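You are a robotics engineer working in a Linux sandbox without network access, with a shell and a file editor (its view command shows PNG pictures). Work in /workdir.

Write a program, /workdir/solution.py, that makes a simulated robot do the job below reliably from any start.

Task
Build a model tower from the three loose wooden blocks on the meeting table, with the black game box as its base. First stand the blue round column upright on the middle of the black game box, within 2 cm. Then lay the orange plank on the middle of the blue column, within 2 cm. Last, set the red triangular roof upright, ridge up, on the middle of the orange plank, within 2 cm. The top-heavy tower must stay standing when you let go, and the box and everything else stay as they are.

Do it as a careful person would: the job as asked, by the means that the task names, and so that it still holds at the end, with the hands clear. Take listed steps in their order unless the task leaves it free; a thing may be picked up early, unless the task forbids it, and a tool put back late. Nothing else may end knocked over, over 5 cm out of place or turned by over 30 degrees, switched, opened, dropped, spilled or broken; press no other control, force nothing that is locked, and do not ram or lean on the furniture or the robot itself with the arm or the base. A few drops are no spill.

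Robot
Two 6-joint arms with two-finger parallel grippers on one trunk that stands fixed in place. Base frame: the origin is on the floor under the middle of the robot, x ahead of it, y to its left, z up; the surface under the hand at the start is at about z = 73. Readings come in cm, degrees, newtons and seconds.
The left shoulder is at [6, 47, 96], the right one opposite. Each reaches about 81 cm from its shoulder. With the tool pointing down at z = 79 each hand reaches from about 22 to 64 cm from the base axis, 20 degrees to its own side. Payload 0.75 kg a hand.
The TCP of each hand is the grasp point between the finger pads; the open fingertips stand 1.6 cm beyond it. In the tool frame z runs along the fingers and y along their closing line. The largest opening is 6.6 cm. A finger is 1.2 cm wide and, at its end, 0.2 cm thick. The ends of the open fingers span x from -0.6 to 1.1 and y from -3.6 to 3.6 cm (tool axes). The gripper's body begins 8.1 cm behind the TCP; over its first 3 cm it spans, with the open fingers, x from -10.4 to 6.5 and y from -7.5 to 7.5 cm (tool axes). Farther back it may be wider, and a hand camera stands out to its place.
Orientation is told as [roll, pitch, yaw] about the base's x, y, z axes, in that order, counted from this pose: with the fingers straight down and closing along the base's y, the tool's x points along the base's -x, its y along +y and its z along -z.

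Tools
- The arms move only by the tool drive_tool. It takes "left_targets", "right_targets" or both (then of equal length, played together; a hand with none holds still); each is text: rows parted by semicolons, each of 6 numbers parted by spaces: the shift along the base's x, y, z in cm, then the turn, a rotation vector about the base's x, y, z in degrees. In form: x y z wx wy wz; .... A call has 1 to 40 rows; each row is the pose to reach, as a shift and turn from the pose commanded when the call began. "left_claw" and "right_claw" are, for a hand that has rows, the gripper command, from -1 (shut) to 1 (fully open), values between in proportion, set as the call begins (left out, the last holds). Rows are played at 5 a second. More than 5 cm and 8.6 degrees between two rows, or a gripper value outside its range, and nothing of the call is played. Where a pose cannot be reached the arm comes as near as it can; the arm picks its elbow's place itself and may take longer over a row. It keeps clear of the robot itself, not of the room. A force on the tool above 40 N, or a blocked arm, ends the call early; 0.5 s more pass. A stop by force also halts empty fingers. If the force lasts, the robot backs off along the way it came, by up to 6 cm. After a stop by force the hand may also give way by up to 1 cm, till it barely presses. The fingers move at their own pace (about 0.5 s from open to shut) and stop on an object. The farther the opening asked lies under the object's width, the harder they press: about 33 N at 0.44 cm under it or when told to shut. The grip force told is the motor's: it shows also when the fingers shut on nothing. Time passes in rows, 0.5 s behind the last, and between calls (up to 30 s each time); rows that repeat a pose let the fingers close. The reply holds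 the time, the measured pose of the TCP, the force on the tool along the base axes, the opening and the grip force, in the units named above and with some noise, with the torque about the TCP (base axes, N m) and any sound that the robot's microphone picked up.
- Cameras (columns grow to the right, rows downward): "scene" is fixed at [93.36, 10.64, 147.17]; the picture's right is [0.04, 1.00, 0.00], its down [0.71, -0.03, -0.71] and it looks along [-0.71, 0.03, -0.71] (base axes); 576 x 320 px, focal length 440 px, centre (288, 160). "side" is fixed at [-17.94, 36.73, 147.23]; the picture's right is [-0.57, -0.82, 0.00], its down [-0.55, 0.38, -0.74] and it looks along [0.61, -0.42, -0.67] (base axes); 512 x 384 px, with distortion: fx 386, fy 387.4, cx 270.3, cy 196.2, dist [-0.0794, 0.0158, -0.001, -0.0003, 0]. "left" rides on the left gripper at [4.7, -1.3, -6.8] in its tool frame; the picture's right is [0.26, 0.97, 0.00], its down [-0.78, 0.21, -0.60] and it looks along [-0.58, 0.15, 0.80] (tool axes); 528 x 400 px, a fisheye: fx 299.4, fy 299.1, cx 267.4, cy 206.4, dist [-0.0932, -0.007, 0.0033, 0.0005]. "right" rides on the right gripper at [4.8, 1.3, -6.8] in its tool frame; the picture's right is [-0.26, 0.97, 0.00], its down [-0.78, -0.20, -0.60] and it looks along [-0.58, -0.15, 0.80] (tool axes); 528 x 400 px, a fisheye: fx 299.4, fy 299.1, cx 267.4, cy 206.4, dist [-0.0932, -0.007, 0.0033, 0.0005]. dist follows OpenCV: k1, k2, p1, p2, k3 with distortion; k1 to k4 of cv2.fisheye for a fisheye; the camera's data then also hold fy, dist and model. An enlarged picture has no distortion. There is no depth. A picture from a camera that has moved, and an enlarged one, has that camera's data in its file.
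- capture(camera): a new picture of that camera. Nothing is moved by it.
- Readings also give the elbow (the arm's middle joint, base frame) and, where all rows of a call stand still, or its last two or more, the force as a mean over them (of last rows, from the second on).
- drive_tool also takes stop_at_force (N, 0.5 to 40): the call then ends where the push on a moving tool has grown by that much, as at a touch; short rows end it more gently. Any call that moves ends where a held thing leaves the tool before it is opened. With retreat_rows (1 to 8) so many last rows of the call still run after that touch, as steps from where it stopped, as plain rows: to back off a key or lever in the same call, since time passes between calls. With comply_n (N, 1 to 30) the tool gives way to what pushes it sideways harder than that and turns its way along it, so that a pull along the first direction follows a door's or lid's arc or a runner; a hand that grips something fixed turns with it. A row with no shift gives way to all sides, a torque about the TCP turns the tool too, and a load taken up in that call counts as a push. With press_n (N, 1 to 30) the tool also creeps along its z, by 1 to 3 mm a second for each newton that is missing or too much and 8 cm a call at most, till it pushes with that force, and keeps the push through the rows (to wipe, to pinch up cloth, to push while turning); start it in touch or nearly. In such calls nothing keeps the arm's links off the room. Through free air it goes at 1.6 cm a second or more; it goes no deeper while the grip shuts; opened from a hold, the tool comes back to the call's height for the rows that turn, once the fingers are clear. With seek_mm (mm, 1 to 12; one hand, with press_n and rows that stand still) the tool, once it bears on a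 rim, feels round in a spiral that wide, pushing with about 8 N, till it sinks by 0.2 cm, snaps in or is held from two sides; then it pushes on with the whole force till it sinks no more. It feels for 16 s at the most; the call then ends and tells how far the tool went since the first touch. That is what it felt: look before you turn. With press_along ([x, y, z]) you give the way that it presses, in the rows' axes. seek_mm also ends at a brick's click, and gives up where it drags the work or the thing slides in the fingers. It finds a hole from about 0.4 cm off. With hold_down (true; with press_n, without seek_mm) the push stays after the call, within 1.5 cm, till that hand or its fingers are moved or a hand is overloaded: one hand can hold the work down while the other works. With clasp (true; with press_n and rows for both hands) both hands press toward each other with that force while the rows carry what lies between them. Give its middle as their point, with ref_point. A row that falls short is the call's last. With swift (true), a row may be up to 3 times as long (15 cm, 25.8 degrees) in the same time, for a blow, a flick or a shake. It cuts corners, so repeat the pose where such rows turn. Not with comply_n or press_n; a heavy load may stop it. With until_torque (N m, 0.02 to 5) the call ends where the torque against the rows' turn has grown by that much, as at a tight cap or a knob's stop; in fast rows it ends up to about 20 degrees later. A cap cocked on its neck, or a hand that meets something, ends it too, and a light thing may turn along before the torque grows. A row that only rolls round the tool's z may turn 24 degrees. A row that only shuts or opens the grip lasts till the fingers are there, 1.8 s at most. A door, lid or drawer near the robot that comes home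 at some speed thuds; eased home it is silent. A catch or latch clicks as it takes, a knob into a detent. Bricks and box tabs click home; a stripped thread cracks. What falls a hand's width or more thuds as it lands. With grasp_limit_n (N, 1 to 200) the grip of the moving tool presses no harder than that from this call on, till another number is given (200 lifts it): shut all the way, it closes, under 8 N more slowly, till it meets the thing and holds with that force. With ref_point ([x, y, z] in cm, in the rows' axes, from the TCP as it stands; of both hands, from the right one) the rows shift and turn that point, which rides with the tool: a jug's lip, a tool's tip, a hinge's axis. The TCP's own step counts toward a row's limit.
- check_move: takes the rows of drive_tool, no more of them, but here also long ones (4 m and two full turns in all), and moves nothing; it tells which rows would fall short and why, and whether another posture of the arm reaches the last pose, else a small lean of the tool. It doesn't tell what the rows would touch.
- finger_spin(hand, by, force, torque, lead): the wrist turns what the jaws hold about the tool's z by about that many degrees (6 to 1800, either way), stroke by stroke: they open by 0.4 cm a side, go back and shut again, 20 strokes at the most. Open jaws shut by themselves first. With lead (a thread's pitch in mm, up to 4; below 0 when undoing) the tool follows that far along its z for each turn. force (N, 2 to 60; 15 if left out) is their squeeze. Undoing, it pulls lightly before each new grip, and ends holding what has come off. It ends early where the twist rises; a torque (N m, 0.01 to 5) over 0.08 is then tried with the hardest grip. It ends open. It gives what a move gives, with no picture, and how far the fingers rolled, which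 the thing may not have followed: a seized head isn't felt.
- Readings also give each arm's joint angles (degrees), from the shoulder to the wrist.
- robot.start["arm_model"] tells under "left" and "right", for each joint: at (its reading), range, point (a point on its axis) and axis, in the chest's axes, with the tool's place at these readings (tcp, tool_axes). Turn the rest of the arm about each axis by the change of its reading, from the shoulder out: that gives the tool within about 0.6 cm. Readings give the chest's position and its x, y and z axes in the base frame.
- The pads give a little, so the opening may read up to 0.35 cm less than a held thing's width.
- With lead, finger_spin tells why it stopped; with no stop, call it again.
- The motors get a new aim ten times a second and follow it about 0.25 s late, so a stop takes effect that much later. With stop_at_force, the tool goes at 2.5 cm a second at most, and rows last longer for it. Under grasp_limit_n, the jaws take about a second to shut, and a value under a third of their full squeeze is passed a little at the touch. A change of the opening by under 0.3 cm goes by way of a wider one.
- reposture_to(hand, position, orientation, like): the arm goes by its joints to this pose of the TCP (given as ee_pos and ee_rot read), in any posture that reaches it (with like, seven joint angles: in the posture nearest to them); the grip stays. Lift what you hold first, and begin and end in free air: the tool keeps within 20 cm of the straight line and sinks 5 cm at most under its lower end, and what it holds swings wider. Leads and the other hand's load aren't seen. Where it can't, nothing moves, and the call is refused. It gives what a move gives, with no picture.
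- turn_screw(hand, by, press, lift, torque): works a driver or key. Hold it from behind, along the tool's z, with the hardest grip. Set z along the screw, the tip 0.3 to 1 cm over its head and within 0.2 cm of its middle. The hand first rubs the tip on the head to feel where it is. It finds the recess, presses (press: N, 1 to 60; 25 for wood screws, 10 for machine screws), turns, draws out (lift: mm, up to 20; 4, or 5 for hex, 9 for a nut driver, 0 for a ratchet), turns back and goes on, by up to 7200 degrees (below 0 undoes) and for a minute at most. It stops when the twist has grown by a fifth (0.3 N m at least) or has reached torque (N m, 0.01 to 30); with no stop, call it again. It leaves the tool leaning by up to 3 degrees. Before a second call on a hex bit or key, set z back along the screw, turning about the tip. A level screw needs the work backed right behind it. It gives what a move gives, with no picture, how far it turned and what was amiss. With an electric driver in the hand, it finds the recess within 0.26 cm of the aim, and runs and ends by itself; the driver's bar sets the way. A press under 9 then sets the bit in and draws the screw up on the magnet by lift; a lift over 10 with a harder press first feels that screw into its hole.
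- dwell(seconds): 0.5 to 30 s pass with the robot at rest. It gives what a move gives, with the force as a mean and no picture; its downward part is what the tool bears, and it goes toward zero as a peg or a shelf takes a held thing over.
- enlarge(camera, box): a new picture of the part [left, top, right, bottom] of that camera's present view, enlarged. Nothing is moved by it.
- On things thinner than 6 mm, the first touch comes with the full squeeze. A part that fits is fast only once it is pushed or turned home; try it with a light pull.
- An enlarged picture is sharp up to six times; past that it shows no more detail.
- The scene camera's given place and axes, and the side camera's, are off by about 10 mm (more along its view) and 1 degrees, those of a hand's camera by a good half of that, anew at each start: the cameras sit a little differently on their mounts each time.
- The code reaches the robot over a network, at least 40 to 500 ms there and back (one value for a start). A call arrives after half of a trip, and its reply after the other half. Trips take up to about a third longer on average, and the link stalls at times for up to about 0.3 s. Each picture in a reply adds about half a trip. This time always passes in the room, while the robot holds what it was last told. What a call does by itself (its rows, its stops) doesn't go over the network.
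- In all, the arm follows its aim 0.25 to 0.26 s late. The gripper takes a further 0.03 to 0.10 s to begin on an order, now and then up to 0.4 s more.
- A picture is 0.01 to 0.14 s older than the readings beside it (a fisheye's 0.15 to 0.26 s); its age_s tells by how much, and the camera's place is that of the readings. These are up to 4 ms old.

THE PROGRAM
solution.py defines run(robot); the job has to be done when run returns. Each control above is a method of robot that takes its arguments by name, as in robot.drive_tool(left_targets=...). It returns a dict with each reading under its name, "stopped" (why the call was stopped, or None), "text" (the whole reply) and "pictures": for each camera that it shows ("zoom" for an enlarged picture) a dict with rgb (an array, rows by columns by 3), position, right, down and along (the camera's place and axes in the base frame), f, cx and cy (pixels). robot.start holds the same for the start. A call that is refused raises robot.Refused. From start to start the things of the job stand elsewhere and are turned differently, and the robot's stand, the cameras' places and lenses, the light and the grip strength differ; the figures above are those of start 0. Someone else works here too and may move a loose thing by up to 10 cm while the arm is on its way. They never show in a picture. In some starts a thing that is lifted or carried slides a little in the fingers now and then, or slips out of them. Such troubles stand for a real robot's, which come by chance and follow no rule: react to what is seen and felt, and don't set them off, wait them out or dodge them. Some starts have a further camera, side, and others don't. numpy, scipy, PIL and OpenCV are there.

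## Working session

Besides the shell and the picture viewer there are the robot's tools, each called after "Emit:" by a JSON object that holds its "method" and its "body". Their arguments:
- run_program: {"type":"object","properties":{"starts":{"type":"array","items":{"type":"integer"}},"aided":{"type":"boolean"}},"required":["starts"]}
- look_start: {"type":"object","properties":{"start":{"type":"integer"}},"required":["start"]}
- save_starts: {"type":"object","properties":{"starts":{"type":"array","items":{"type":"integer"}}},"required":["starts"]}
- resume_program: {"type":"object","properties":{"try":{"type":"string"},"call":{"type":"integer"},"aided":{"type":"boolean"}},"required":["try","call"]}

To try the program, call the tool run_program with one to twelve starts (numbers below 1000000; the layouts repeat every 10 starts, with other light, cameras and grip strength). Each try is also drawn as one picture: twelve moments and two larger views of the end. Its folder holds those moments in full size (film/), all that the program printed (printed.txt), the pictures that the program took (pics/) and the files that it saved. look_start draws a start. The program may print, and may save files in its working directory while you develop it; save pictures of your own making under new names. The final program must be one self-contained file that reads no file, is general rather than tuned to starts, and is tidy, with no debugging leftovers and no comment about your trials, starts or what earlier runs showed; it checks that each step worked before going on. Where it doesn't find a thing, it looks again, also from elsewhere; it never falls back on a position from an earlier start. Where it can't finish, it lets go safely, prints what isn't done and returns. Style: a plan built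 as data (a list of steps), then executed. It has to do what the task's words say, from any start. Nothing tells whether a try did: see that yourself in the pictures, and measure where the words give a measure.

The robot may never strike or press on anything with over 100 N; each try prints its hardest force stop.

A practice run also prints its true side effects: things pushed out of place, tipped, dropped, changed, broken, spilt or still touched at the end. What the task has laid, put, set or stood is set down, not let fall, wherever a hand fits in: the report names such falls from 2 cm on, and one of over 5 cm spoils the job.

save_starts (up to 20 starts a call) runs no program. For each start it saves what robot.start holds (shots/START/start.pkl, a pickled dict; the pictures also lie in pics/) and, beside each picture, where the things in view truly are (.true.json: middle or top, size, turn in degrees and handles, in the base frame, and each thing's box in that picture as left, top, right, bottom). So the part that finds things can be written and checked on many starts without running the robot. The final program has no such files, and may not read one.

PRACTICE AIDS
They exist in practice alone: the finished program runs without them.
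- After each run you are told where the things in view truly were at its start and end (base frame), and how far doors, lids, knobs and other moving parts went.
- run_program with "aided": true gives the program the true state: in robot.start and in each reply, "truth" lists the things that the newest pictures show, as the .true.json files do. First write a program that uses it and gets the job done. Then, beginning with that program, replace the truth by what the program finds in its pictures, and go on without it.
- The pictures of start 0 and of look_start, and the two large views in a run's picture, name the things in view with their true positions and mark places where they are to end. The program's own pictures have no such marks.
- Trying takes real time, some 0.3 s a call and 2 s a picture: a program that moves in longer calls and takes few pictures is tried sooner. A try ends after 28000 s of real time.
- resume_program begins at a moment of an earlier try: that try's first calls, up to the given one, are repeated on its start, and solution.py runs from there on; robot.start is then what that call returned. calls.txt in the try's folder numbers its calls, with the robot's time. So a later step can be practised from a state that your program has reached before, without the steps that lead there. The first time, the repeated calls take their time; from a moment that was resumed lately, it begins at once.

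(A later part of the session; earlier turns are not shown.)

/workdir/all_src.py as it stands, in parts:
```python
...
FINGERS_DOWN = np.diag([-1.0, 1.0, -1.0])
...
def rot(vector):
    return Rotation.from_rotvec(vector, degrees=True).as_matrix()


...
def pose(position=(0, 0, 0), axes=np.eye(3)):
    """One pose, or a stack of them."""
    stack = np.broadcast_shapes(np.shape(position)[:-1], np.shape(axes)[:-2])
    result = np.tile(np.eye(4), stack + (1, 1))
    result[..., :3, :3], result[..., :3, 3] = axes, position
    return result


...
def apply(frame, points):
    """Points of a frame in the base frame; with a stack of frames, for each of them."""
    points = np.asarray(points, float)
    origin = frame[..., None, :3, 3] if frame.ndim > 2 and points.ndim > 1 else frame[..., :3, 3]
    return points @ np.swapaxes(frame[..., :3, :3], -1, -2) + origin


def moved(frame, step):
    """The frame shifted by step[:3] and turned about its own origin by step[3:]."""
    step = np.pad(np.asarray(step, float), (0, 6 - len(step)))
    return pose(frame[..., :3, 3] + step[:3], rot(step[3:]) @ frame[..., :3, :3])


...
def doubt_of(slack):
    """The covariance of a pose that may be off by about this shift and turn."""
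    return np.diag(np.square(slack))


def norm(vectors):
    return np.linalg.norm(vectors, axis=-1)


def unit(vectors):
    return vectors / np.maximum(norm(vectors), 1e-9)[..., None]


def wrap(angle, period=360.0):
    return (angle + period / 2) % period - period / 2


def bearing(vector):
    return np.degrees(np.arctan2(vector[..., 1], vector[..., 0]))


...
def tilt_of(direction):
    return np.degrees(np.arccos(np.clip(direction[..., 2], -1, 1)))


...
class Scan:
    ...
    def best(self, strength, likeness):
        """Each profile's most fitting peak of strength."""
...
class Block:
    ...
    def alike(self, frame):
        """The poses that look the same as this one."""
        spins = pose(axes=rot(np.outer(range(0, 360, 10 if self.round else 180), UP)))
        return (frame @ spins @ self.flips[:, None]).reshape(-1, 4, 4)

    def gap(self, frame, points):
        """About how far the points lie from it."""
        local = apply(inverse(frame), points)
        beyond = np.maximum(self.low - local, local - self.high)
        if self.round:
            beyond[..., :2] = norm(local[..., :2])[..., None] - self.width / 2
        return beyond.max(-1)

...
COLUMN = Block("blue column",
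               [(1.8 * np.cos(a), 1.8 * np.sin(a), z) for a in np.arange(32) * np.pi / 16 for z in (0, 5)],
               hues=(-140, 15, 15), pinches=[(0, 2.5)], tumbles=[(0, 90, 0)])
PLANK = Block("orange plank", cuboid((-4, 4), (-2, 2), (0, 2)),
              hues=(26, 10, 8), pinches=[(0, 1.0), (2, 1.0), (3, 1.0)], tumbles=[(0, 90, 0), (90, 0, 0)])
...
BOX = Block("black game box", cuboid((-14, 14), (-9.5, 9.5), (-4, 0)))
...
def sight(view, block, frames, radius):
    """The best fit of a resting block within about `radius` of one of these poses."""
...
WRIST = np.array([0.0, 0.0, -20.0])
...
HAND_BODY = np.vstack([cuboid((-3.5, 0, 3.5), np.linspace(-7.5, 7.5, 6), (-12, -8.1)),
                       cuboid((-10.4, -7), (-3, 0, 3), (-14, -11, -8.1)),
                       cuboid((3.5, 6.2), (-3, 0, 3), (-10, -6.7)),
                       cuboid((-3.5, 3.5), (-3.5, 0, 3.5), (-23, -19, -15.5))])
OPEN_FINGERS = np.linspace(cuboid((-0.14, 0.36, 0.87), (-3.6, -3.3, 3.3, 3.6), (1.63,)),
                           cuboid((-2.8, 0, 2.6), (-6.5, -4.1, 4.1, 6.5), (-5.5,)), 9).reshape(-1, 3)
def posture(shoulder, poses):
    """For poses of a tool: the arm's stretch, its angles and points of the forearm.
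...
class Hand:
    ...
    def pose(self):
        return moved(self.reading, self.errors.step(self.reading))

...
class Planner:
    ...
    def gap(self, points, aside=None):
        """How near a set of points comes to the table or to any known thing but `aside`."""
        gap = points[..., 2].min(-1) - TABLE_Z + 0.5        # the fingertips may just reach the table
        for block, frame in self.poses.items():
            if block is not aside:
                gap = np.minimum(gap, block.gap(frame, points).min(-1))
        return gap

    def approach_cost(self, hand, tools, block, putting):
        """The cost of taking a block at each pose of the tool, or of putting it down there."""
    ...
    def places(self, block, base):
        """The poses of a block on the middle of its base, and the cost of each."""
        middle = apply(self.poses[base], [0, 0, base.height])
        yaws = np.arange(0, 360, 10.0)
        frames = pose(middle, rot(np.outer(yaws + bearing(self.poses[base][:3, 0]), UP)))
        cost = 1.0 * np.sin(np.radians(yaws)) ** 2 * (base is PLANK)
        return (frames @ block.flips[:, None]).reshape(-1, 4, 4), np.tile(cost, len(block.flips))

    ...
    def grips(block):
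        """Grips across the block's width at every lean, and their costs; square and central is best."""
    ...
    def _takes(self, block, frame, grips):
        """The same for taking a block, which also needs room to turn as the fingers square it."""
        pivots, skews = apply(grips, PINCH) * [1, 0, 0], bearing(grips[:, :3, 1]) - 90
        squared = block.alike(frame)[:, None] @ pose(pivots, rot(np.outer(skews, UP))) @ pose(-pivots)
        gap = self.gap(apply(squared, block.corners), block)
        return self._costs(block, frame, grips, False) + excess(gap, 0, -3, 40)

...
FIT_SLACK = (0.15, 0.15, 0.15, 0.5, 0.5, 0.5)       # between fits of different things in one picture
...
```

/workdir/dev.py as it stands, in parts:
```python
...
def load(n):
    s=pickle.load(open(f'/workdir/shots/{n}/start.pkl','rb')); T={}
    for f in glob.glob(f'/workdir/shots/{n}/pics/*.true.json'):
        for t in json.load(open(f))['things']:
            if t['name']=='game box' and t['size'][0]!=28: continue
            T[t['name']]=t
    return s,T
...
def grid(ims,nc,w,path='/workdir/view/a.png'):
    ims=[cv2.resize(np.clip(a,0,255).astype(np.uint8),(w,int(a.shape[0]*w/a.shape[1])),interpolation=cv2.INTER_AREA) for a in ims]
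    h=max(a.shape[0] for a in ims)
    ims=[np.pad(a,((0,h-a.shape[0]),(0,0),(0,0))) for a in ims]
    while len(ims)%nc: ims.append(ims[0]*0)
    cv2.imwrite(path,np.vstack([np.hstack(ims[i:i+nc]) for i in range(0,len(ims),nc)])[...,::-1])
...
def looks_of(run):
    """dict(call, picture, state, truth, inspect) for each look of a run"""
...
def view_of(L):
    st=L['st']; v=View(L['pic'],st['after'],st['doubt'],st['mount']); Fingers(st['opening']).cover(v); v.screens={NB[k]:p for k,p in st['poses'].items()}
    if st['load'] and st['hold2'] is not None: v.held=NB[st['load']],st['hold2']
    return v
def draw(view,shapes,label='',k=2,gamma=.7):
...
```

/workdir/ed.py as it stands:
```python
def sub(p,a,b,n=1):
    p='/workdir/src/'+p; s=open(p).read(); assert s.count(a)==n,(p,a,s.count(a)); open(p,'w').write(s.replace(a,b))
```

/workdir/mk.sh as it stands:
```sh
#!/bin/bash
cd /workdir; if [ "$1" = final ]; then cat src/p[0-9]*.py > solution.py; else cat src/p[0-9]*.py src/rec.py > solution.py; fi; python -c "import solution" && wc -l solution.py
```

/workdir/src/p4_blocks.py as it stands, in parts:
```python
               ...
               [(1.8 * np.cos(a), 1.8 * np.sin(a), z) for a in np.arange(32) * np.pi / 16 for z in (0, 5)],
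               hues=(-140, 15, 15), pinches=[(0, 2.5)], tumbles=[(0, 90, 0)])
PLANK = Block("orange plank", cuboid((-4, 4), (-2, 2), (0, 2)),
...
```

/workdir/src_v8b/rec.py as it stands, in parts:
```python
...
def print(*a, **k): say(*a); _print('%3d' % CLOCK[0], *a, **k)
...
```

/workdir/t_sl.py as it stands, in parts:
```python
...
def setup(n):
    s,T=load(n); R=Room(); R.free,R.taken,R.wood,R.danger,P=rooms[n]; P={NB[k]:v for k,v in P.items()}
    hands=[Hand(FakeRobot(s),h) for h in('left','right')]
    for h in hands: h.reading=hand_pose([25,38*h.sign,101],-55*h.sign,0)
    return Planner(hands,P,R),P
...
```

```bash
cd /workdir; cat t_cmp.py; echo -----; cat t_near.py; echo ----; diff <(cat src_v7/p[0-9]*.py) <(cat src/p[0-9]*.py)
```

```text
import sys,glob,pickle,time,numpy as np
def load_ver(d):
    ns={'__name__':'v'+d}; import types; m=types.ModuleType('v'+d); sys.modules['v'+d]=m
    exec(compile(''.join(open(f).read() for f in sorted(glob.glob(d+'/p[0-9]*.py'))),d,'exec'),m.__dict__); return m
rooms={}
for f in sorted(glob.glob('rooms[0-9]*.pkl')): rooms.update(pickle.load(open(f,'rb')))
class FR:
    def __init__(s,st): s.start=st
def plan(m,n):
    s=pickle.load(open(f'shots/{n}/start.pkl','rb')); R=m.Room(); R.free,R.taken,R.wood,R.danger,P=rooms[n]
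    NB={b.name:b for b in (m.COLUMN,m.PLANK,m.ROOF,m.BOX,m.PLATE)}; P={NB[k]:v for k,v in P.items()}
    hands=[m.Hand(FR(s),h) for h in('left','right')]
    for h in hands: h.reading=m.hand_pose([25,38*h.sign,101],-55*h.sign,0)
    pl=m.Planner(hands,P,R); out=[]
    for b,base in((m.COLUMN,m.BOX),(m.PLANK,m.COLUMN),(m.ROOF,m.PLANK)):
        for i in range(3):
            leg=pl.next_leg(b,base); h=leg.hand; tool=P[b]@leg.grip
            if leg.deed!='carry': out.append(leg.deed); P[b]=leg.spot; continue
            r=pl.route(h,tool@m.STAND_OFF); h.reading=tool; h.load=b; h.hold=m.inverse(leg.grip); del P[b]
            f=pl.best_place(h,*pl.places(b,base)) if leg.spot is None else pl.best_place(h,b.alike(leg.spot))
            put=f@leg.grip; r2=pl.route(h,m.moved(put,m.HOVER*m.UP))
            pin=m.apply(leg.grip,m.PINCH)
            out.append(f'{h.side[0]}{leg.cost:.1f} s{0 if b.round else m.wrap(m.bearing(leg.grip[:3,1])-90,180):.0f} a{abs(pin[0]):.0f} y{pin[1]:.1f} l{m.tilt_of(-tool[:3,2]):.0f} Y{m.bearing(put[:3,1]):.0f} z{r[:,2,3].max():.0f},{r2[:,2,3].max():.0f}'+('' if leg.spot is None else ' relay'))
            P[b]=b.settled(f,m.apply(f,b.corners)[:,2].min()); h.load=None; h.reading=put@m.STAND_OFF
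            if leg.spot is None: break
    return out
A,B=load_ver('src_v7'),load_ver('src')
for n in map(int,sys.argv[1:]):
    a,b=plan(A,n),plan(B,n); print(n,' | '.join(a),flush=True)
    if a!=b: print(' >',' | '.join(b),flush=True)
-----
from t_sl import *
from scipy.ndimage import binary_fill_holes, binary_closing
def near(n,block,N):
    rng=np.random.default_rng(n); pl,P=setup(n); pl.room.wood=binary_fill_holes(pl.room.wood|binary_closing(pl.room.wood,iterations=3))
    P[COLUMN]=pl.places(COLUMN,BOX)[0][0]; f0=P[block]
    if block is ROOF: P[PLANK]=pl.places(PLANK,COLUMN)[0][0]
    k=0
    for _ in range(4000):
        s=rng.uniform(0.2,1); xy=(1-s)*f0[:2,3]+s*P[BOX][:2,3]+rng.normal(0,4,2)
        f=block.resting(0,[*xy,73],rng.uniform(0,180))
        g=BOX.gap(P[BOX],apply(f,block.cores)).min()-0.1
        if not 0<g<2.5 or any(o.gap(t,apply(f,block.cores)).min()<0.7 for o,t in P.items() if o not in (block,BOX)): continue
        if not pl.room.on_table(f[None,:3,3])[0]: continue
        P[block]=f; yield pl,P,f,g
        k+=1
        if k==N: return
def side_angle(P,f):
    p=apply(inverse(P[BOX]),f[:3,3]); along=0 if abs(p[1])-9.5>abs(p[0])-14 else 90
    return wrap(bearing(f[:3,0])-bearing(P[BOX][:3,0])-along,180)
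block={'p':PLANK,'r':ROOF}[sys.argv[1]]; base=COLUMN if block is PLANK else PLANK
for n in map(int,sys.argv[3:]):
    for pl,P,f,g in near(n,block,int(sys.argv[2])):
        out=f'{n} g{g:.1f} a{side_angle(P,f):3.0f} '
        for k in range(4):
            t=time.time()
            try: leg=pl.next_leg(block,base)
            except Trouble: out+='UNFIT'; break
            f=P[block]; tool=f@leg.grip; skew=wrap(bearing(leg.grip[:3,1])-90,180)
            c=BOX.gap(P[BOX],apply(tool,OPEN_FINGERS)).min()
            if leg.deed=='swing':
                out+=f'swing {leg.cost:.0f} c{c:.1f} > '; P[block]=leg.spot; continue
            pin=apply(leg.grip,PINCH); sq=f@pose(pin*[1,1,0],rot(skew*UP))@pose(-pin*[1,0,0])
            out+=f'carry {leg.cost:.0f} c{c:.2f} skew {skew:.0f} al {abs(pin[0]):.0f} y {pin[1]:.1f} sq {BOX.gap(P[BOX],apply(sq,block.cores)).min()-.1:.1f}'+('' if leg.spot is None else ' relay')+f' t{time.time()-t:.0f}'; break
        print(out,flush=True)
----
35c35
<     most_repeats = 5                    # how often the same may happen before the job is given up
---
>     most_repeats = 7                    # how often the same may happen before the job is given up
50a51,52
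>     most_repeats = 5
> 
646c648
<         From near, glare may hide the paint; so may shade or mirroring, where it shows farther in (`core`).
---
>         From near, glare or deep shade may hide the paint; so may mirroring, if it shows farther in (`core`).
649,650c651,653
<         paints = self.paint(np.array([inner, outer]))
<         hidden = np.clip((np.min([inner, outer], -1) - 130) / 50, core, 1)
---
>         sides = np.array([inner, outer])
>         paints = self.paint(sides)
>         hidden = np.clip(np.maximum((sides.min(-1) - 130) / 50, (55 - sides.max(-1)) / 20), core, 1)
656c659
<         """At this pose: how much of it would show, is painted, is in glare, and how it stands out."""
---
>         """At this pose: how much of it would show, is painted, is glaring or dark, and how it stands out."""
672c675,676
<         return shown.mean(), paint.mean(), np.mean(inner[shown].min(-1) > 190), glow / (rival + 60)
---
>         hidden = (inner[shown].min(-1) > 190) | (inner[shown].max(-1) < 40)
>         return shown.mean(), paint.mean(), hidden.mean(), glow / (rival + 60)
735c739
<         shown, paint, glare, glow = block.looks(result.view, result.pose)
---
>         shown, paint, hidden, glow = block.looks(result.view, result.pose)
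737c741
<         colour = max(colour, nearness(scale) * min(1, paint / (0.4 - 0.3 * glare)))
---
>         colour = max(colour, nearness(scale) * min(1, (paint + 0.07 * hidden) / (0.4 - 0.3 * hidden)))
1006a1011,1016
>     @property
>     def strained(self):
>         """Whether the lag and the force both tell that the tool has met something below or beside it."""
>         below, beside = -self.lead[2], norm(self.lead[:2])
>         return (below > 1.1 and self.push > 14) or beside > (1.5 if self.torque > 0.75 else 2.5)
> 
1050c1060
<             if norm(self.lead[:2]) > 1.5 or self.lead[2] < -1.8:
---
>             if self.strained:
1052,1053c1062
<                 self.lead = np.zeros(6)
<                 raise Blocked(self, "it lags by more than the joints' friction explains")
---
>                 raise Blocked(self, "it is held back by more than the joints' friction explains")
1122a1132,1133
>         self.push = reply[f"{self.side}_ft_force"][2]
>         self.torque = norm(reply[f"{self.side}_wrist_torque"])
1130a1142,1143
> # how open fingers may stand round a block with flat sides: askew, or shifted toward one side
> STANCES = [(skew, 0) for skew in (0, -12, 12, -22, 22, -32, 32)] + [(0, -0.7), (0, 0.7)]
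1160c1173
<         self.bumps = []                 # poses in which a hand was stopped
---
>         self.shunned = []               # poses in which a hand was stopped, or could not make a block out
1171,1173c1184,1187
<         extra = excess(self._gap(body, aside), 3.5, 0.8, 2) + excess(self._gap(fingers, aside), 1.3, 0.1, 4)
<         for bump in self.bumps:
<             extra += excess(norm(body - apply(bump, HAND_BODY)).max(-1), 9, -1, 10)
---
>         room, gap = self.gap(body, aside), self.gap(fingers, aside)
>         extra = excess(room, 3.5, 0.8, 2) + excess(gap, 1.3, 0.1, 4) + excess(gap, 0.6, 0.1, 17)
>         for tool in self.shunned:
>             extra += excess(norm(body - apply(tool, HAND_BODY)).max(-1), 9, -1, 10)
1180c1194,1195
<     def _gap(self, points, aside=None):
---
>     def gap(self, points, aside=None):
>         """How near a set of points comes to the table or to any known thing but `aside`."""
1209c1224
<         skews = [0] if block.round else [0, -12, 12, -22, 22, -32, 32]
---
>         stances, leans = STANCES[:1] if block.round else STANCES, np.arange(-180, 180, 7.5)
1211,1212c1226,1227
<         for (along, height), skew, lean in product(block.pinches, skews, np.arange(-180, 180, 7.5)):
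<             if skew == 0 or abs(lean) < 56:
---
>         for (along, height), (skew, shift), lean in product(block.pinches, stances, leans):
>             if skew == shift == 0 or abs(lean) < 56:
1214c1229
<                 pinch = [along, 0.6 * slant * np.sin(np.radians(skew)), height + 0.2 * abs(slant)]
---
>                 pinch = [along, shift + 0.6 * slant * np.sin(np.radians(skew)), height + 0.2 * abs(slant)]
1216c1231
<                 costs.append(0.8 * along + 0.4 * (skew != 0) + abs(skew) / 9)
---
>                 costs.append(0.8 * along + 0.4 * (skew != 0) + abs(skew) / 9 + 2.5 * abs(shift))
1227a1243,1249
>     def holds_good(self, leg, planned):
>         """Whether a leg still suits its block, which it was planned for in that pose."""
>         frames = np.array([planned, self.poses[leg.block]])
>         change = step_between(*frames)
>         before, now = self.gap(apply(frames @ leg.grip, OPEN_FINGERS), leg.block)
>         return norm(change[:3]) < 2.5 and norm(change[3:]) < 15 and now > min(0.35, before - 0.15)
> 
1231c1253
<         takes = self._costs(block, self.poses[block], grips, False) + grip_cost
---
>         takes = self._takes(block, self.poses[block], grips) + grip_cost
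1270c1292
<                 costs += (self._costs(block, way[-1], grips, False) + grip_cost).min() + RELAY_COST
---
>                 costs += (self._takes(block, way[-1], grips) + grip_cost).min() + RELAY_COST
1285a1308,1314
>     def _takes(self, block, frame, grips):
>         """The same for taking a block, which also needs room to turn as the fingers square it."""
>         pivots, skews = apply(grips, PINCH) * [1, 0, 0], bearing(grips[:, :3, 1]) - 90
>         squared = block.alike(frame)[:, None] @ pose(pivots, rot(np.outer(skews, UP))) @ pose(-pivots)
>         gap = self.gap(apply(squared, block.corners), block)
>         return self._costs(block, frame, grips, False) + excess(gap, 0, -3, 40)
> 
1363c1392
<         cost += excess(self._gap(front), 3.5, -0.5, 8)
---
>         cost += excess(self.gap(front), 3.5, -0.5, 8)
1578c1607
<                     self.planner.bumps.append(trouble.tool)
---
>                     self.planner.shunned.append(trouble.tool)
1639c1668
<         planned = self.poses[block]
---
>         planned, clues = self.poses[block], self.scene.clues[block]
1643,1644c1672
<             change = step_between(planned, self.poses[block])
<             if not found or norm(change[:3]) > 2.5 or norm(change[3:]) > 15:
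---
>             if not found or not self.planner.holds_good(leg, planned):
1649c1677,1679
<                 self.scene.clues[block].decoys.append(self.poses[block][:3, 3])
---
>                 if clues.trust(planned) < 1:
>                     self.planner.shunned.append(planned @ leg.grip)
>                 clues.decoys.append(self.poses[block][:3, 3])
1706a1737
>         self.planner.unrest = 0.0
1753c1784
<             unsure = turn == 0 and base is not PLATE and hand.play > 0.55
---
>             unsure = turn == 0 and base is not PLATE and hand.play > 0.55 + 0.1 * self.setbacks
```

```bash
cd /workdir; cat t_sl.py | head -20; cat > t_l2.py <<'E'
from t_sl import *
for n in (2,22,32):
    try: pl,P=setup(n)
    except Exception as e: print(n,repr(e)); continue
    b=COLUMN; grips,gc=pl.grips(b); takes=pl._takes(b,P[b],grips)+gc
    frames,fc=pl.places(b,BOX)
    puts=np.array([pl.approach_cost(h,frames[:,None]@grips,b,True) for h in pl.hands]).min(1)
    print(n,'column gap to box',BOX.gap(P[BOX],apply(P[b],b.cores)).min()-.1)
    for s,h in enumerate(pl.hands):
        tot=takes[s]+puts[s][None]
        for idx in np.argsort(tot.ravel())[:8:2]:
            a,g=np.unravel_index(idx,tot.shape); t=b.alike(P[b])[a]@grips[g]
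            st,an,_=posture(h.shoulder,t)
            print('  ',h.side,'tot %.1f take %.1f put %.1f'%(tot[a,g],takes[s,a,g],puts[s,g]),'yaw %.0f lean %.0f d %.1f'%(wrap(bearing(t[:3,1])-90),tilt_of(-t[:3,2]),st),np.round(an),'gap %.2f'%pl.gap(apply(t,OPEN_FINGERS),b),'body %.2f'%pl.gap(apply(t,HAND_BODY),b))
        a,g=np.unravel_index(np.argmin(takes[s]),tot.shape); t=b.alike(P[b])[a]@grips[g]
        print('   best take %.1f'%takes[s].min(),'yaw %.0f lean %.0f d %.1f'%(wrap(bearing(t[:3,1])-90),tilt_of(-t[:3,2]),posture(h.shoulder,t)[0]),'gap %.2f'%pl.gap(apply(t,OPEN_FINGERS),b))
E
python t_l2.py
```

```text
from dev import *
import glob
rooms={}
for f in sorted(glob.glob('rooms[0-9]*.pkl')): rooms.update(pickle.load(open(f,'rb')))
def desc(h,t):
    st,an,_=posture(h.shoulder,t); yaw=bearing(t[:3,1])-90; lean=np.degrees(np.arcsin(t[:3,2]@rot([0,0,yaw])[:,0]))
    w=apply(t,WRIST)-h.shoulder; j2=78.7-np.degrees(np.arcsin(w[2]/norm(w))+np.arccos(min(1,norm(w)/60.6)))
    return f'{apply(t,PINCH)} yaw {wrap(yaw):.0f} lean {lean:.0f} d {st:.1f} j2 {j2:.0f} q {np.round(an)}'
def setup(n):
    s,T=load(n); R=Room(); R.free,R.taken,R.wood,R.danger,P=rooms[n]; P={NB[k]:v for k,v in P.items()}
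    hands=[Hand(FakeRobot(s),h) for h in('left','right')]
    for h in hands: h.reading=hand_pose([25,38*h.sign,101],-55*h.sign,0)
    return Planner(hands,P,R),P
if __name__=='__main__':
    pl,P=setup(106); P[COLUMN]=pl.places(COLUMN,BOX)[0][0]; P[PLANK]=PLANK.resting(0,[67.9,9.4,73],55)
    print(P[BOX][:3,3]); h=pl.hands[0]
    for l in sorted(pl._carries(PLANK,COLUMN),key=lambda l:l.cost)[:2]: print('carry',l.cost,desc(l.hand,P[PLANK]@l.grip))
    for l in sorted(pl._slides(PLANK),key=lambda l:l.cost)[:8]: print('slide %.1f'%l.cost,(l.spot-P[PLANK])[:2,3],desc(l.hand,P[PLANK]@l.grip))
    for yaw in (0,-10,-20,-30,-40):
        for lean in (40,47,53):
2 column gap to box 1.5963391793037807
   left tot 7.7 take 3.7 put 4.0 yaw -100 lean 45 d 56.7 [-51.  58.  96.  16.] gap 0.65 body 2.08
   left tot 9.1 take 5.6 put 3.5 yaw -100 lean 53 d 56.3 [-61.  59. 105.  14.] gap 0.65 body 0.80
   left tot 10.2 take 4.8 put 5.4 yaw 80 lean 45 d 56.6 [-52.  58. -82.  15.] gap 0.63 body 1.01
   left tot 16.4 take 12.3 put 4.1 yaw -90 lean 45 d 54.4 [-56.  47.  95.  20.] gap 0.27 body 1.68
   best take 3.3 yaw -100 lean 38 d 57.3 gap 0.66
   right tot 7.9 take 7.7 put 0.1 yaw 50 lean 30 d 58.8 [ 2. 44. -3. 12.] gap 0.61 body 2.50
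   right tot 11.0 take 10.7 put 0.2 yaw -140 lean 30 d 58.4 [  -7.   43. -167.   13.] gap 0.39 body 1.27
   right tot 14.2 take 13.7 put 0.4 yaw 50 lean 37 d 56.6 [ 3. 28. -5. 18.] gap 0.26 body 1.32
   right tot 17.9 take 17.8 put 0.1 yaw 50 lean 30 d 58.9 [ 2. 44. -3. 12.] gap 0.26 body 2.16
   best take 7.7 yaw 50 lean 30 d 58.8 gap 0.61
22 column gap to box 1.6746864711992457
   left tot 6.5 take 3.4 put 3.2 yaw -100 lean 45 d 56.5 [-52.  58.  97.  16.] gap 0.71 body 2.08
   left tot 9.0 take 4.5 put 4.5 yaw 80 lean 45 d 56.4 [-52.  58. -82.  16.] gap 0.69 body 0.97
   left tot 10.0 take 6.9 put 3.2 yaw -100 lean 53 d 56.1 [-62.  59. 105.  15.] gap 0.71 body 0.80
   left tot 12.4 take 9.3 put 3.2 yaw -90 lean 45 d 54.2 [-56.  47.  96.  21.] gap 0.33 body 1.68
   best take 2.9 yaw -100 lean 38 d 57.1 gap 0.72
   right tot 12.3 take 11.9 put 0.4 yaw 40 lean 37 d 57.2 [-12.  31.  18.  16.] gap 0.30 body 1.32
   right tot 13.5 take 13.4 put 0.1 yaw 50 lean 30 d 59.3 [ 1. 46. -3. 10.] gap 0.61 body 2.50
   right tot 14.5 take 14.1 put 0.4 yaw 50 lean 37 d 57.0 [ 3. 29. -4. 16.] gap 0.26 body 1.32
   right tot 15.5 take 15.4 put 0.1 yaw 40 lean 30 d 59.4 [-6. 47. 13. 10.] gap 0.61 body 2.50
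   best take 11.9 yaw 40 lean 37 d 57.2 gap 0.30
32 column gap to box 1.892186684212683
   left tot 9.8 take 5.4 put 4.4 yaw -90 lean 52 d 54.2 [-68.  48. 105.  19.] gap 0.56 body 0.80
   left tot 12.6 take 4.6 put 8.0 yaw 90 lean 45 d 54.7 [-56.  47. -85.  20.] gap 0.54 body 0.95
   left tot 13.5 take 4.6 put 8.9 yaw 90 lean 45 d 54.7 [-56.  47. -85.  19.] gap 0.54 body 0.95
   left tot 14.0 take 3.3 put 10.7 yaw -90 lean 45 d 54.9 [-55.  48.  93.  20.] gap 0.55 body 2.08
   best take 3.1 yaw -100 lean 37 d 57.8 gap 0.94
   right tot 5.7 take 5.3 put 0.4 yaw 40 lean 38 d 57.0 [-11.  30.  17.  16.] gap 0.51 body 1.32
   right tot 11.2 take 11.1 put 0.1 yaw 50 lean 30 d 59.1 [ 2. 46. -4. 11.] gap 0.61 body 2.50
   right tot 12.4 take 12.2 put 0.2 yaw -140 lean 30 d 58.6 [  -6.   44. -168.   12.] gap 0.39 body 1.27
   right tot 12.8 take 12.6 put 0.1 yaw 50 lean 30 d 59.1 [ 2. 45. -4. 10.] gap 0.52 body 2.16
   best take 5.3 yaw 40 lean 38 d 57.0 gap 0.51
```

```bash
cd /workdir; cat > solution.py <<'E'
import numpy as np
def run(robot):
    def go(rows):
        r=robot.drive_tool(left_targets='; '.join(' '.join('%.3f'%v for v in row) for row in rows))
        print(len(rows),r['left_ee_pos'],r['left_ft_force'],r['left_joint angles'],r['stopped'])
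        return r
    end=np.array([-3.649,5.871,6.787,-0.027,0.951,-0.682]); first=np.array([0,0,2.0,0,0,0])
    for n in (12,8,6,4):
        r=go([first]+[first+(end-first)*(k+1)/n for k in range(n)])
        if r['stopped']: break
        r=go([-end*(k+1)/14 for k in range(14)])
        if r['stopped']: break
E
```

```text
(no output)
```

Emit:
{"method": "resume_program", "body": {"try": "041_start22", "call": 49}}

```text
start 22: the program ran to its end; ended at 90 s after 1 calls; force stops 1, the hardest at 40 N; side effects: none; picture: runs/042_start22/film.png
truly, at the start (base frame, cm): toy column middle [52.5, 4.0, 75.5], turned -135.0 degrees; game box middle [49.5, -12.0, 75.0], turned 132.0 degrees; toy plank middle [55.2, 13.2, 74.0], turned -135.0 degrees; toy roof middle [28.8, -15.8, 74.7], turned -135.0 degrees; torn carton front flap middle [51.2, 58.0, 96.6], turned to 100.0 degrees (shut 0.0, open 130.0)
truly, at the end (base frame, cm): toy column middle [49.6, -12.1, 79.5], turned -94.0 degrees; game box middle [49.5, -12.0, 75.0], turned 132.0 degrees; toy plank middle [55.2, 13.2, 74.0], turned -135.0 degrees; toy roof middle [28.8, -15.8, 74.7], turned -135.0 degrees; game box middle [76.8, -42.4, 75.6], turned -32.0 degrees; game box middle [79.0, -43.7, 80.7], turned -36.0 degrees
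truly, parts that move: torn carton front flap turns from 0 (shut) to 130 (open) degrees: 100 at the start, 100 to 100 on the way, 100 at the end
13 [48.16, -11.44, 79.79] [-20.2, 28.3, 3.1] [53.8, 67.6, 0.0, 35.6, 2.5, 36.8, -6.0] stopped in row 4 (left hand): the force on the tool passed its limit at 40 N (the readings are from after the stop); the commanded pose is now the measured one
```

```bash
cd /workdir; ./mk.sh final; cat > t_fric.py <<'E'
from dev import *
rows=[]
for d in sorted(glob.glob('runs/0*/log.pkl')):
    run=d.split('/')[1]
    if run[:3]<'010': continue
    for e in pickle.load(open(d,'rb')):
        if e[0]=='call' and e[1]=='drive_tool':
            side='left' if 'left_targets' in e[2] else 'right'; r=e[3]; q=r[side+'_joint angles']
            t=pose(r[side+'_ee_pos'],Rotation.from_euler('xyz',r[side+'_ee_rot'],degrees=True).as_matrix()@FINGERS_DOWN)
            st=posture(np.array([6,47*(1 if side=='left' else -1),96.]),t)[0]
            rows.append((run,side,q[3],q[5],q[1],st,norm(np.array(r[side+'_ft_force'])),bool(r['stopped'])))
pickle.dump(rows,open('/tmp/fric.pkl','wb'))
A=np.array([r[2:] for r in rows],float)
for lo,hi in zip((0,25,30,34,38,42,46,50,55,60,70,90),(25,30,34,38,42,46,50,55,60,70,90,150)):
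    m=(A[:,0]>=lo)&(A[:,0]<hi)
    if m.any(): print(f'elbow {lo}-{hi} n {m.sum()} stretch {np.median(A[m,3]):.1f} |F| p50 {np.median(A[m,4]):.0f} p95 {np.percentile(A[m,4],95):.0f} max {A[m,4].max():.0f} stops {A[m,5].sum():.0f}',sorted({r[0] for r,k in zip(rows,m) if k}) if hi<=38 else '')
E
python t_fric.py
```

```text
1828 solution.py
elbow 0-25 n 9 stretch 60.5 |F| p50 10 p95 29 max 33 stops 0 ['018_start106', '029_start137', '030_start122']
elbow 25-30 n 19 stretch 60.0 |F| p50 12 p95 31 max 34 stops 0 ['018_start106', '030_start122']
elbow 30-34 n 43 stretch 59.6 |F| p50 10 p95 37 max 39 stops 0 ['018_start106', '030_start122', '041_start152', '041_start22']
elbow 34-38 n 59 stretch 59.2 |F| p50 17 p95 37 max 39 stops 0 ['014_start12', '014_start21', '018_start106', '023_start89', '024_start91', '030_start122', '041_start152', '041_start2', '041_start22']
elbow 38-42 n 54 stretch 58.7 |F| p50 13 p95 35 max 38 stops 2 
elbow 42-46 n 138 stretch 58.1 |F| p50 20 p95 33 max 34 stops 1 
elbow 46-50 n 258 stretch 57.4 |F| p50 22 p95 31 max 36 stops 0 
elbow 50-55 n 565 stretch 56.7 |F| p50 18 p95 29 max 37 stops 1 
elbow 55-60 n 786 stretch 55.7 |F| p50 17 p95 28 max 36 stops 0 
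elbow 60-70 n 1734 stretch 54.1 |F| p50 11 p95 25 max 29 stops 5 
elbow 70-90 n 2042 stretch 50.9 |F| p50 12 p95 23 max 40 stops 11 
elbow 90-150 n 1960 stretch 41.5 |F| p50 8 p95 16 max 26 stops 3 
```

```bash
cd /workdir; cat > t_bias.py <<'E'
from dev import *
rows=[]
for d in sorted(glob.glob('runs/0*/log.pkl')):
    run=d.split('/')[1]
    if run[:3]<'010': continue
    for e in pickle.load(open(d,'rb')):
        if e[0]=='look' and np.trace(e[1]['doubt'][:2,:2])**.5<.5:
            st=e[1]; sg=1 if st['side']=='left' else -1; sh=np.array([6,47*sg,96.])
            a,b=posture(sh,st['after'])[0],posture(sh,st['reading'])[0]
            ahead=unit((apply(st['after'],WRIST)-sh)*[1,1,0]); lean=np.degrees(np.arcsin(st['after'][:3,2]@ahead))
            rows.append((sg,lean,a,b-a,bool(st['load'])))
A=np.array(rows,float)
for sg in (1,-1):
  for lo,hi in zip((-50,-10,0,10,20,30,38),(-10,0,10,20,30,38,60)):
    for s0,s1 in ((30,54),(54,61)):
        m=(A[:,0]==sg)&(A[:,1]>=lo)&(A[:,1]<hi)&(A[:,2]>=s0)&(A[:,2]<s1)
        if m.sum()>3: print(sg,f'lean {lo}..{hi} stretch {s0}-{s1} n {m.sum()} read-true {A[m,3].mean():.2f} sd {A[m,3].std():.2f}')
E
python t_bias.py
```

```text
1 lean -50..-10 stretch 30-54 n 7 read-true 0.48 sd 0.40
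1 lean -50..-10 stretch 54-61 n 5 read-true 0.59 sd 0.25
1 lean -10..0 stretch 30-54 n 38 read-true 0.82 sd 0.40
1 lean -10..0 stretch 54-61 n 13 read-true 0.47 sd 0.25
1 lean 0..10 stretch 30-54 n 49 read-true -0.05 sd 0.53
1 lean 0..10 stretch 54-61 n 26 read-true 0.45 sd 0.31
1 lean 10..20 stretch 30-54 n 89 read-true 0.43 sd 0.57
1 lean 10..20 stretch 54-61 n 72 read-true 0.48 sd 0.34
1 lean 20..30 stretch 30-54 n 72 read-true 0.51 sd 0.50
1 lean 20..30 stretch 54-61 n 74 read-true 0.44 sd 0.44
1 lean 30..38 stretch 30-54 n 77 read-true 0.50 sd 0.59
1 lean 30..38 stretch 54-61 n 74 read-true 0.30 sd 0.71
1 lean 38..60 stretch 30-54 n 21 read-true 0.28 sd 0.52
1 lean 38..60 stretch 54-61 n 29 read-true 0.50 sd 0.62
-1 lean -50..-10 stretch 30-54 n 46 read-true -0.50 sd 0.47
-1 lean -10..0 stretch 30-54 n 32 read-true -0.14 sd 0.60
-1 lean -10..0 stretch 54-61 n 10 read-true -0.28 sd 0.52
-1 lean 0..10 stretch 30-54 n 98 read-true -0.15 sd 0.39
-1 lean 0..10 stretch 54-61 n 42 read-true -0.22 sd 0.25
-1 lean 10..20 stretch 30-54 n 130 read-true -0.26 sd 0.44
-1 lean 10..20 stretch 54-61 n 51 read-true -0.28 sd 0.65
-1 lean 20..30 stretch 30-54 n 67 read-true -0.46 sd 0.63
-1 lean 20..30 stretch 54-61 n 26 read-true -0.07 sd 0.97
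-1 lean 30..38 stretch 30-54 n 20 read-true -0.68 sd 0.53
-1 lean 30..38 stretch 54-61 n 22 read-true -0.54 sd 0.33
```

```bash
cd /workdir; cat > /tmp/e.py <<'E'
from ed import sub
sub('p7_plan.py','''# how open fingers may stand round a block with flat sides: askew, or shifted toward one side
STANCES = [(skew, 0) for skew in (0, -12, 12, -22, 22, -32, 32)] + [(0, -0.7), (0, 0.7)]
''','''# how open fingers may stand round a block: square, shifted toward one side, or askew to flat sides
STANCES = [(0, shift) for shift in (0, -0.7, 0.7)] + [(skew, 0) for skew in (-12, 12, -22, 22, -32, 32)]
''')
sub('p7_plan.py','STANCES[:1] if block.round','STANCES[:3] if block.round')
E
PYTHONPATH=. python /tmp/e.py; python t_l2.py | grep -v "best take"; ls shots | tr '\n' ' '
```

```text
2 column gap to box 1.5963391793037807
   left tot 7.7 take 3.7 put 4.0 yaw -100 lean 45 d 56.7 [-51.  58.  96.  16.] gap 0.65 body 2.08
   left tot 8.2 take 4.1 put 4.1 yaw -100 lean 45 d 56.7 [-52.  58.  96.  15.] gap 0.65 body 1.68
   left tot 9.1 take 5.6 put 3.5 yaw -100 lean 53 d 56.3 [-61.  59. 105.  14.] gap 0.65 body 0.80
   left tot 9.8 take 6.5 put 3.3 yaw -90 lean 52 d 54.3 [-67.  49. 105.  19.] gap 0.78 body 0.80
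   right tot 7.9 take 7.7 put 0.1 yaw 50 lean 30 d 58.8 [ 2. 44. -3. 12.] gap 0.61 body 2.50
   right tot 9.4 take 9.3 put 0.1 yaw 50 lean 30 d 58.8 [ 1. 44. -2. 12.] gap 0.61 body 2.50
   right tot 9.9 take 9.8 put 0.1 yaw 50 lean 30 d 58.9 [ 2. 45. -4. 12.] gap 0.61 body 2.50
   right tot 12.1 take 12.0 put 0.1 yaw 40 lean 30 d 59.1 [-7. 46. 13. 11.] gap 0.61 body 2.50
22 column gap to box 1.6746864711992457
   left tot 6.5 take 3.4 put 3.2 yaw -100 lean 45 d 56.5 [-52.  58.  97.  16.] gap 0.71 body 2.08
   left tot 7.0 take 3.9 put 3.1 yaw -90 lean 45 d 54.8 [-55.  48.  94.  20.] gap 0.85 body 2.08
   left tot 9.0 take 4.5 put 4.5 yaw 80 lean 45 d 56.4 [-52.  58. -82.  16.] gap 0.69 body 0.97
   left tot 9.7 take 5.2 put 4.5 yaw 100 lean 45 d 52.4 [-61.  37. -86.  24.] gap 0.53 body 2.01
   right tot 12.3 take 11.9 put 0.4 yaw 40 lean 37 d 57.2 [-12.  31.  18.  16.] gap 0.30 body 1.32
   right tot 12.8 take 12.4 put 0.4 yaw 40 lean 37 d 57.2 [-12.  30.  18.  15.] gap 0.30 body 0.93
   right tot 13.9 take 13.6 put 0.2 yaw -140 lean 30 d 58.8 [  -7.   44. -167.   12.] gap 0.39 body 1.27
   right tot 14.6 take 14.4 put 0.2 yaw -140 lean 30 d 58.7 [  -6.   44. -168.   12.] gap 0.39 body 1.27
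32 column gap to box 1.892186684212683
   left tot 9.8 take 5.4 put 4.4 yaw -90 lean 52 d 54.2 [-68.  48. 105.  19.] gap 0.56 body 0.80
   left tot 10.1 take 5.7 put 4.4 yaw -100 lean 52 d 56.8 [-61.  60. 103.  13.] gap 0.94 body 0.80
   left tot 11.3 take 4.0 put 7.3 yaw 100 lean 45 d 53.1 [-60.  38. -88.  23.] gap 0.75 body 2.01
   left tot 12.6 take 4.6 put 8.0 yaw 90 lean 45 d 54.7 [-56.  47. -85.  20.] gap 0.54 body 0.95
   right tot 5.7 take 5.3 put 0.4 yaw 40 lean 38 d 57.0 [-11.  30.  17.  16.] gap 0.51 body 1.32
   right tot 7.6 take 7.2 put 0.4 yaw 40 lean 38 d 57.0 [-11.  30.  17.  16.] gap 0.45 body 0.93
   right tot 11.2 take 11.1 put 0.1 yaw 50 lean 30 d 59.1 [ 2. 46. -4. 11.] gap 0.61 body 2.50
   right tot 12.4 take 12.2 put 0.2 yaw -140 lean 30 d 58.6 [  -6.   44. -168.   12.] gap 0.39 body 1.27
0 1 10 106 11 12 13 133 137 14 15 16 17 18 19 2 20 21 22 23 24 25 26 27 28 29 3 30 31 32 33 34 35 36 37 38 39 4 5 6 7 8 9 
```

```bash
cd /workdir; cat > /tmp/e.py <<'E'
from ed import sub
sub('p7_plan.py','''# how open fingers may stand round a block: square, shifted toward one side, or askew to flat sides
STANCES = [(0, shift) for shift in (0, -0.7, 0.7)] + [(skew, 0) for skew in (-12, 12, -22, 22, -32, 32)]
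''','''# how open fingers may stand round a block with flat sides: askew, or shifted toward one side
STANCES = [(skew, 0) for skew in (0, -12, 12, -22, 22, -32, 32)] + [(0, -0.7), (0, 0.7)]
''')
sub('p7_plan.py','STANCES[:3] if block.round','STANCES[:1] if block.round')
sub('p7_plan.py','''                costs.append(0.8 * along + 0.4 * (skew != 0) + abs(skew) / 9 + 2.5 * abs(shift))
''','''                off_centre = 0.8 * along + 2.5 * abs(shift) + 1.5 * max(0, height - block.height / 2)
                costs.append(off_centre + 0.4 * (skew != 0) + abs(skew) / 9)
''')
sub('p4_blocks.py','pinches=[(0, 2.5)]','pinches=[(0, 2.5), (0, 3.2)]')
E
PYTHONPATH=. python /tmp/e.py; python t_l2.py | grep -v "best take"; sed -i "s/y{pin\[1\]:.1f} l/y{pin[1]:.1f} h{m.apply(tool,m.PINCH)[2]-73:.1f} l/" t_cmp.py; export OMP_NUM_THREADS=1; (python t_cmp.py 0 1 2 3 4 12 22 32 > a.txt & python t_cmp.py 5 6 7 8 9 26 27 > b.txt; wait); cat a.txt b.txt
```

```text
2 column gap to box 1.5963391793037807
   left tot 7.7 take 3.7 put 4.0 yaw -100 lean 45 d 56.7 [-51.  58.  96.  16.] gap 0.65 body 2.08
   left tot 8.2 take 4.1 put 4.1 yaw -100 lean 45 d 56.7 [-52.  58.  96.  15.] gap 0.65 body 1.68
   left tot 9.1 take 5.6 put 3.5 yaw -100 lean 53 d 56.3 [-61.  59. 105.  14.] gap 0.65 body 0.80
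   left tot 10.0 take 5.8 put 4.3 yaw 80 lean 45 d 56.5 [-52.  58. -83.  16.] gap 0.63 body 1.01
   right tot 4.0 take 3.6 put 0.4 yaw 40 lean 37 d 56.7 [-12.  30.  18.  18.] gap 0.92 body 2.02
   right tot 6.5 take 6.2 put 0.2 yaw -140 lean 30 d 58.3 [  -7.   43. -167.   14.] gap 0.80 body 1.97
   right tot 7.8 take 7.6 put 0.1 yaw 40 lean 30 d 58.9 [-6. 46. 13. 12.] gap 1.07 body 3.20
   right tot 8.9 take 8.7 put 0.2 yaw -120 lean 30 d 58.5 [ 10.  45. 160.  14.] gap 0.49 body 1.97
22 column gap to box 1.6746864711992457
   left tot 6.5 take 3.4 put 3.2 yaw -100 lean 45 d 56.5 [-52.  58.  97.  16.] gap 0.71 body 2.08
   left tot 7.1 take 4.0 put 3.2 yaw -100 lean 45 d 56.4 [-51.  59.  96.  17.] gap 0.71 body 2.78
   left tot 9.3 take 5.5 put 3.9 yaw 80 lean 45 d 56.3 [-52.  58. -82.  17.] gap 0.69 body 0.97
   left tot 9.6 take 5.7 put 3.9 yaw -100 lean 45 d 56.6 [-52.  58.  98.  15.] gap 0.71 body 0.98
   right tot 4.2 take 3.9 put 0.4 yaw 40 lean 37 d 57.2 [-12.  31.  18.  17.] gap 0.96 body 2.02
   right tot 8.6 take 8.4 put 0.2 yaw -140 lean 30 d 58.8 [  -7.   45. -167.   13.] gap 0.91 body 1.97
   right tot 10.1 take 9.7 put 0.4 yaw 30 lean 37 d 57.8 [-23.  36.  36.  15.] gap 0.38 body 2.02
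   right tot 12.3 take 11.9 put 0.4 yaw 40 lean 37 d 57.2 [-12.  31.  18.  16.] gap 0.30 body 1.32
32 column gap to box 1.892186684212683
   left tot 9.3 take 5.4 put 3.9 yaw -100 lean 52 d 56.7 [-60.  60. 103.  14.] gap 0.94 body 1.50
   left tot 9.8 take 5.4 put 4.4 yaw -90 lean 52 d 54.2 [-68.  48. 105.  19.] gap 0.56 body 0.80
   left tot 12.2 take 5.4 put 6.8 yaw 80 lean 45 d 57.0 [-51.  59. -84.  15.] gap 0.92 body 0.97
   left tot 12.6 take 4.6 put 8.0 yaw 90 lean 45 d 54.7 [-56.  47. -85.  20.] gap 0.54 body 0.95
   right tot 4.1 take 3.7 put 0.4 yaw 40 lean 38 d 57.0 [-11.  31.  17.  17.] gap 0.96 body 2.02
   right tot 5.7 take 5.3 put 0.4 yaw 40 lean 38 d 57.0 [-11.  30.  17.  16.] gap 0.51 body 1.32
   right tot 7.0 take 6.6 put 0.4 yaw 30 lean 38 d 57.5 [-22.  36.  36.  16.] gap 0.48 body 2.02
   right tot 9.5 take 9.1 put 0.4 yaw 60 lean 38 d 57.2 [ 17.  33. -27.  17.] gap 0.38 body 2.02
0 l0.2 s0 a0 y0.0 h2.6 l22 Y18 z102,85 | l1.1 s0 a0 y0.0 h1.1 l22 Y58 z88,88 | r3.0 s0 a0 y0.0 h1.4 l22 Y-72 z102,90
1 r0.9 s0 a0 y0.0 h2.7 l37 Y105 z102,85 | l5.4 s0 a0 y0.0 h1.2 l37 Y45 z102,88 | r3.5 s0 a0 y0.0 h1.4 l22 Y-75 z86,90
2 r6.2 s0 a0 y0.0 h2.7 l37 Y163 z102,85 | l8.6 s-12 a0 y-0.1 h1.1 l22 Y-12 z102,79 relay | r0.3 s0 a0 y0.0 h1.1 l15 Y173 z86,88 | r0.4 s0 a0 y0.0 h1.4 l15 Y-7 z92,90
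 > r4.0 s0 a0 y0.0 h3.4 l37 Y163 z102,85 | l8.6 s-12 a0 y-0.1 h1.1 l22 Y-12 z102,79 relay | r0.3 s0 a0 y0.0 h1.1 l15 Y173 z87,88 | r0.4 s0 a0 y0.0 h1.4 l15 Y-7 z92,90
3 l0.7 s0 a0 y0.0 h2.3 l30 Y50 z102,84 | l4.8 s-22 a0 y-0.2 h1.2 l30 Y48 z87,88 | l1.9 s0 a0 y0.0 h1.5 l37 Y60 z90,91
4 r1.2 s0 a0 y0.0 h2.7 l37 Y-167 z102,85 | r1.2 s0 a0 y0.0 h1.2 l38 Y73 z88,88 | r1.1 s0 a0 y-0.0 h1.4 l22 Y73 z94,91
5 l0.0 s0 a0 y0.0 h2.5 l0 Y88 z102,85 | l1.0 s0 a0 y0.0 h1.1 l22 Y68 z89,88 | r3.4 s0 a0 y0.0 h1.4 l22 Y-62 z102,90
6 l1.6 s0 a0 y0.0 h2.3 l37 Y44 z102,84 | l6.9 s-32 a0 y-0.3 h1.2 l38 Y42 z86,88 | r1.7 s0 a0 y0.0 h1.5 l30 Y-86 z102,90
7 l0.6 s0 a0 y-0.0 h2.3 l30 Y-96 z102,84 | l0.8 s0 a0 y0.0 h1.1 l22 Y54 z88,88 | l5.9 s-32 a0 y0.3 h1.5 l37 Y42 z91,91
8 r1.6 s0 a0 y0.0 h2.7 l30 Y162 z102,85 | r5.2 s0 a0 y0.0 h1.2 l45 Y52 z90,88 | r1.1 s0 a0 y-0.0 h1.4 l23 Y52 z93,91
9 l1.1 s0 a0 y0.0 h2.7 l38 Y46 z102,85 | l3.7 s0 a0 y0.0 h1.2 l30 Y36 z86,88 | r0.2 s0 a0 y0.0 h1.4 l15 Y36 z102,90
26 l2.0 s0 a0 y0.0 h2.7 l38 Y44 z102,85 | l7.1 s-32 a0 y-0.3 h1.2 l37 Y42 z86,88 | r2.1 s0 a0 y0.0 h1.5 l30 Y-86 z102,90
27 l0.8 s0 a0 y-0.0 h2.3 l30 Y-106 z102,84 | l1.0 s0 a0 y0.0 h1.2 l30 Y64 z88,88 | l3.9 s-12 a0 y0.1 h1.5 l45 Y72 z90,91Traceback (most recent call last):
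  File "/workdir/t_cmp.py", line 29, in <module>
    a,b=plan(A,n),plan(B,n); print(n,' | '.join(a),flush=True)
        ~~~~^^^^^
  File "/workdir/t_cmp.py", line 10, in plan
    s=pickle.load(open(f'shots/{n}/start.pkl','rb')); R=m.Room(); R.free,R.taken,R.wood,R.danger,P=rooms[n]
                                                                                                   ~~~~~^^^
KeyError: 12
```

```bash
cd /workdir; for r in 024_start92 030_start122 018_start106 029_start137; do echo $r; grep -E "survey|Trouble" runs/$r/dbg.txt | cut -c1-200 | head -4; done; cat > t_fp.py <<'E'
from dev import *
import dev
rows=pickle.load(open('/tmp/insp0.pkl','rb'))+pickle.load(open('/tmp/insp1.pkl','rb'))
want={(x[1],x[2]) for x in rows if x[0]=='neg' and x[3]=='orange plank' and x[5]>=.47}
ims=[]; rng=np.random.default_rng(5)
for run in sorted({w[0] for w in want}):
    lg=pickle.load(open(f'runs/{run}/log.pkl','rb')); dev.log_of=lambda r:lg
    for L in dev.looks_of(run):
        if (run,L['call']) in want:
            v=view_of(L); v.doubt=v.doubt+doubt_of(FIT_SLACK); b=PLANK; best=None
            for a in range(0,360,45):
                bel=moved(L['st']['poses'][b.name],rot([0,0,a])@[8.5,0,0]); v.screens[b]=bel
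                s=sight(v,b,[moved(bel,[0,0,0,0,0,t]) for t in [0,-12,12,-24,24]],2.8)
                if best is None or s.credit>best.credit: best=s
            ims.append(draw(best.view,[(b,best.pose)],f'{run[4:]} {L["call"]} {best.credit:.2f}'))
grid(ims[:12],4,480)
E
python t_fp.py
```

```text
024_start92
  0 survey {'me box': ([50.1, -11.7, 77.0], 133, 0), 'd roof': ([29.5, -15.8, 73.0], 46, 0), ' plank': ([55.4, 13.8, 73.0], 47, 0), 'column': ([52.9, 4.6, 73.0], 0, 0)} cpu 31
 50 Trouble: the orange plank is not where it was seen.
 57 survey {'me box': ([50.1, -11.7, 77.0], 133, 0), 'd roof': ([29.5, -15.8, 73.0], 46, 0), ' plank': ([61.2, 8.9, 73.0], 50, 0), 'column': ([50.1, -11.7, 77.0], -118, 0)} cpu 80
108 survey {'me box': ([50.1, -11.7, 77.0], 133, 0), 'd roof': ([29.5, -15.8, 73.0], 46, 0), ' plank': ([66.2, 14.3, 73.0], 10, 0), 'column': ([50.1, -11.7, 77.0], -118, 0)} cpu 87
030_start122
  0 survey {'me box': ([49.5, -11.5, 77.0], 133, 0), 'd roof': ([28.7, -15.4, 73.0], 46, 0), ' plank': ([54.4, 14.1, 73.0], 46, 0), 'column': ([52.3, 4.5, 73.0], 0, 0)} cpu 22
 46 Trouble: the orange plank is not where it was seen.
 53 survey {'me box': ([49.5, -11.5, 77.0], 133, 0), 'd roof': ([28.7, -15.4, 73.0], 46, 0), ' plank': ([61.0, 14.7, 73.0], 49, 0), 'column': ([49.4, -11.4, 77.0], -117, 0)} cpu 64
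164 survey {'me box': ([49.5, -11.5, 77.0], 133, 0), 'column': ([49.4, -11.4, 77.0], -117, 0), ' plank': ([49.2, -10.9, 82.0], -59, 0), 'd roof': ([49.2, -10.9, 84.0], -78, 0)} cpu 90
018_start106
  5 survey {'me box': ([51.9, -3.8, 77.0], -55, 0), 'd roof': ([29.1, -18.0, 73.0], 43, 0), ' plank': ([68.0, 9.4, 73.0], 50, 0), 'column': ([51.8, -3.9, 77.0], 0, 0)} cpu 27
 11 survey {'me box': ([51.9, -3.8, 77.0], -55, 0), 'd roof': ([29.1, -18.0, 73.0], 43, 0), ' plank': ([68.0, 9.4, 73.0], 50, 0), 'column': ([51.8, -3.9, 77.0], 0, 0)} cpu 29
 47 survey {'me box': ([51.9, -3.8, 77.0], -55, 0), 'd roof': ([29.1, -18.0, 73.0], 43, 0), ' plank': ([68.8, 9.4, 73.0], 54, 0), 'column': ([51.8, -3.9, 77.0], 0, 0)} cpu 32
 99 survey {'me box': ([51.9, -3.8, 77.0], -55, 0), 'd roof': ([29.1, -18.0, 73.0], 43, 0), ' plank': ([65.7, 10.9, 75.0], 60, 90), 'column': ([51.8, -3.9, 77.0], 0, 0)} cpu 50
029_start137
  0 survey {'me box': ([51.0, 5.7, 77.0], 14, 0), 'd roof': ([21.4, -1.9, 73.0], 47, 0), ' plank': ([41.5, 34.5, 73.0], 45, 0), 'column': ([49.1, 33.6, 73.0], 0, 0)} cpu 25
  1 Trouble: the right arm fell short of its path.
  2 Trouble: a move was refused: row 1 steps farther than a row can; nothing moved.
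  2 Trouble: a move was refused: row 1 steps farther than a row can; nothing moved.
```

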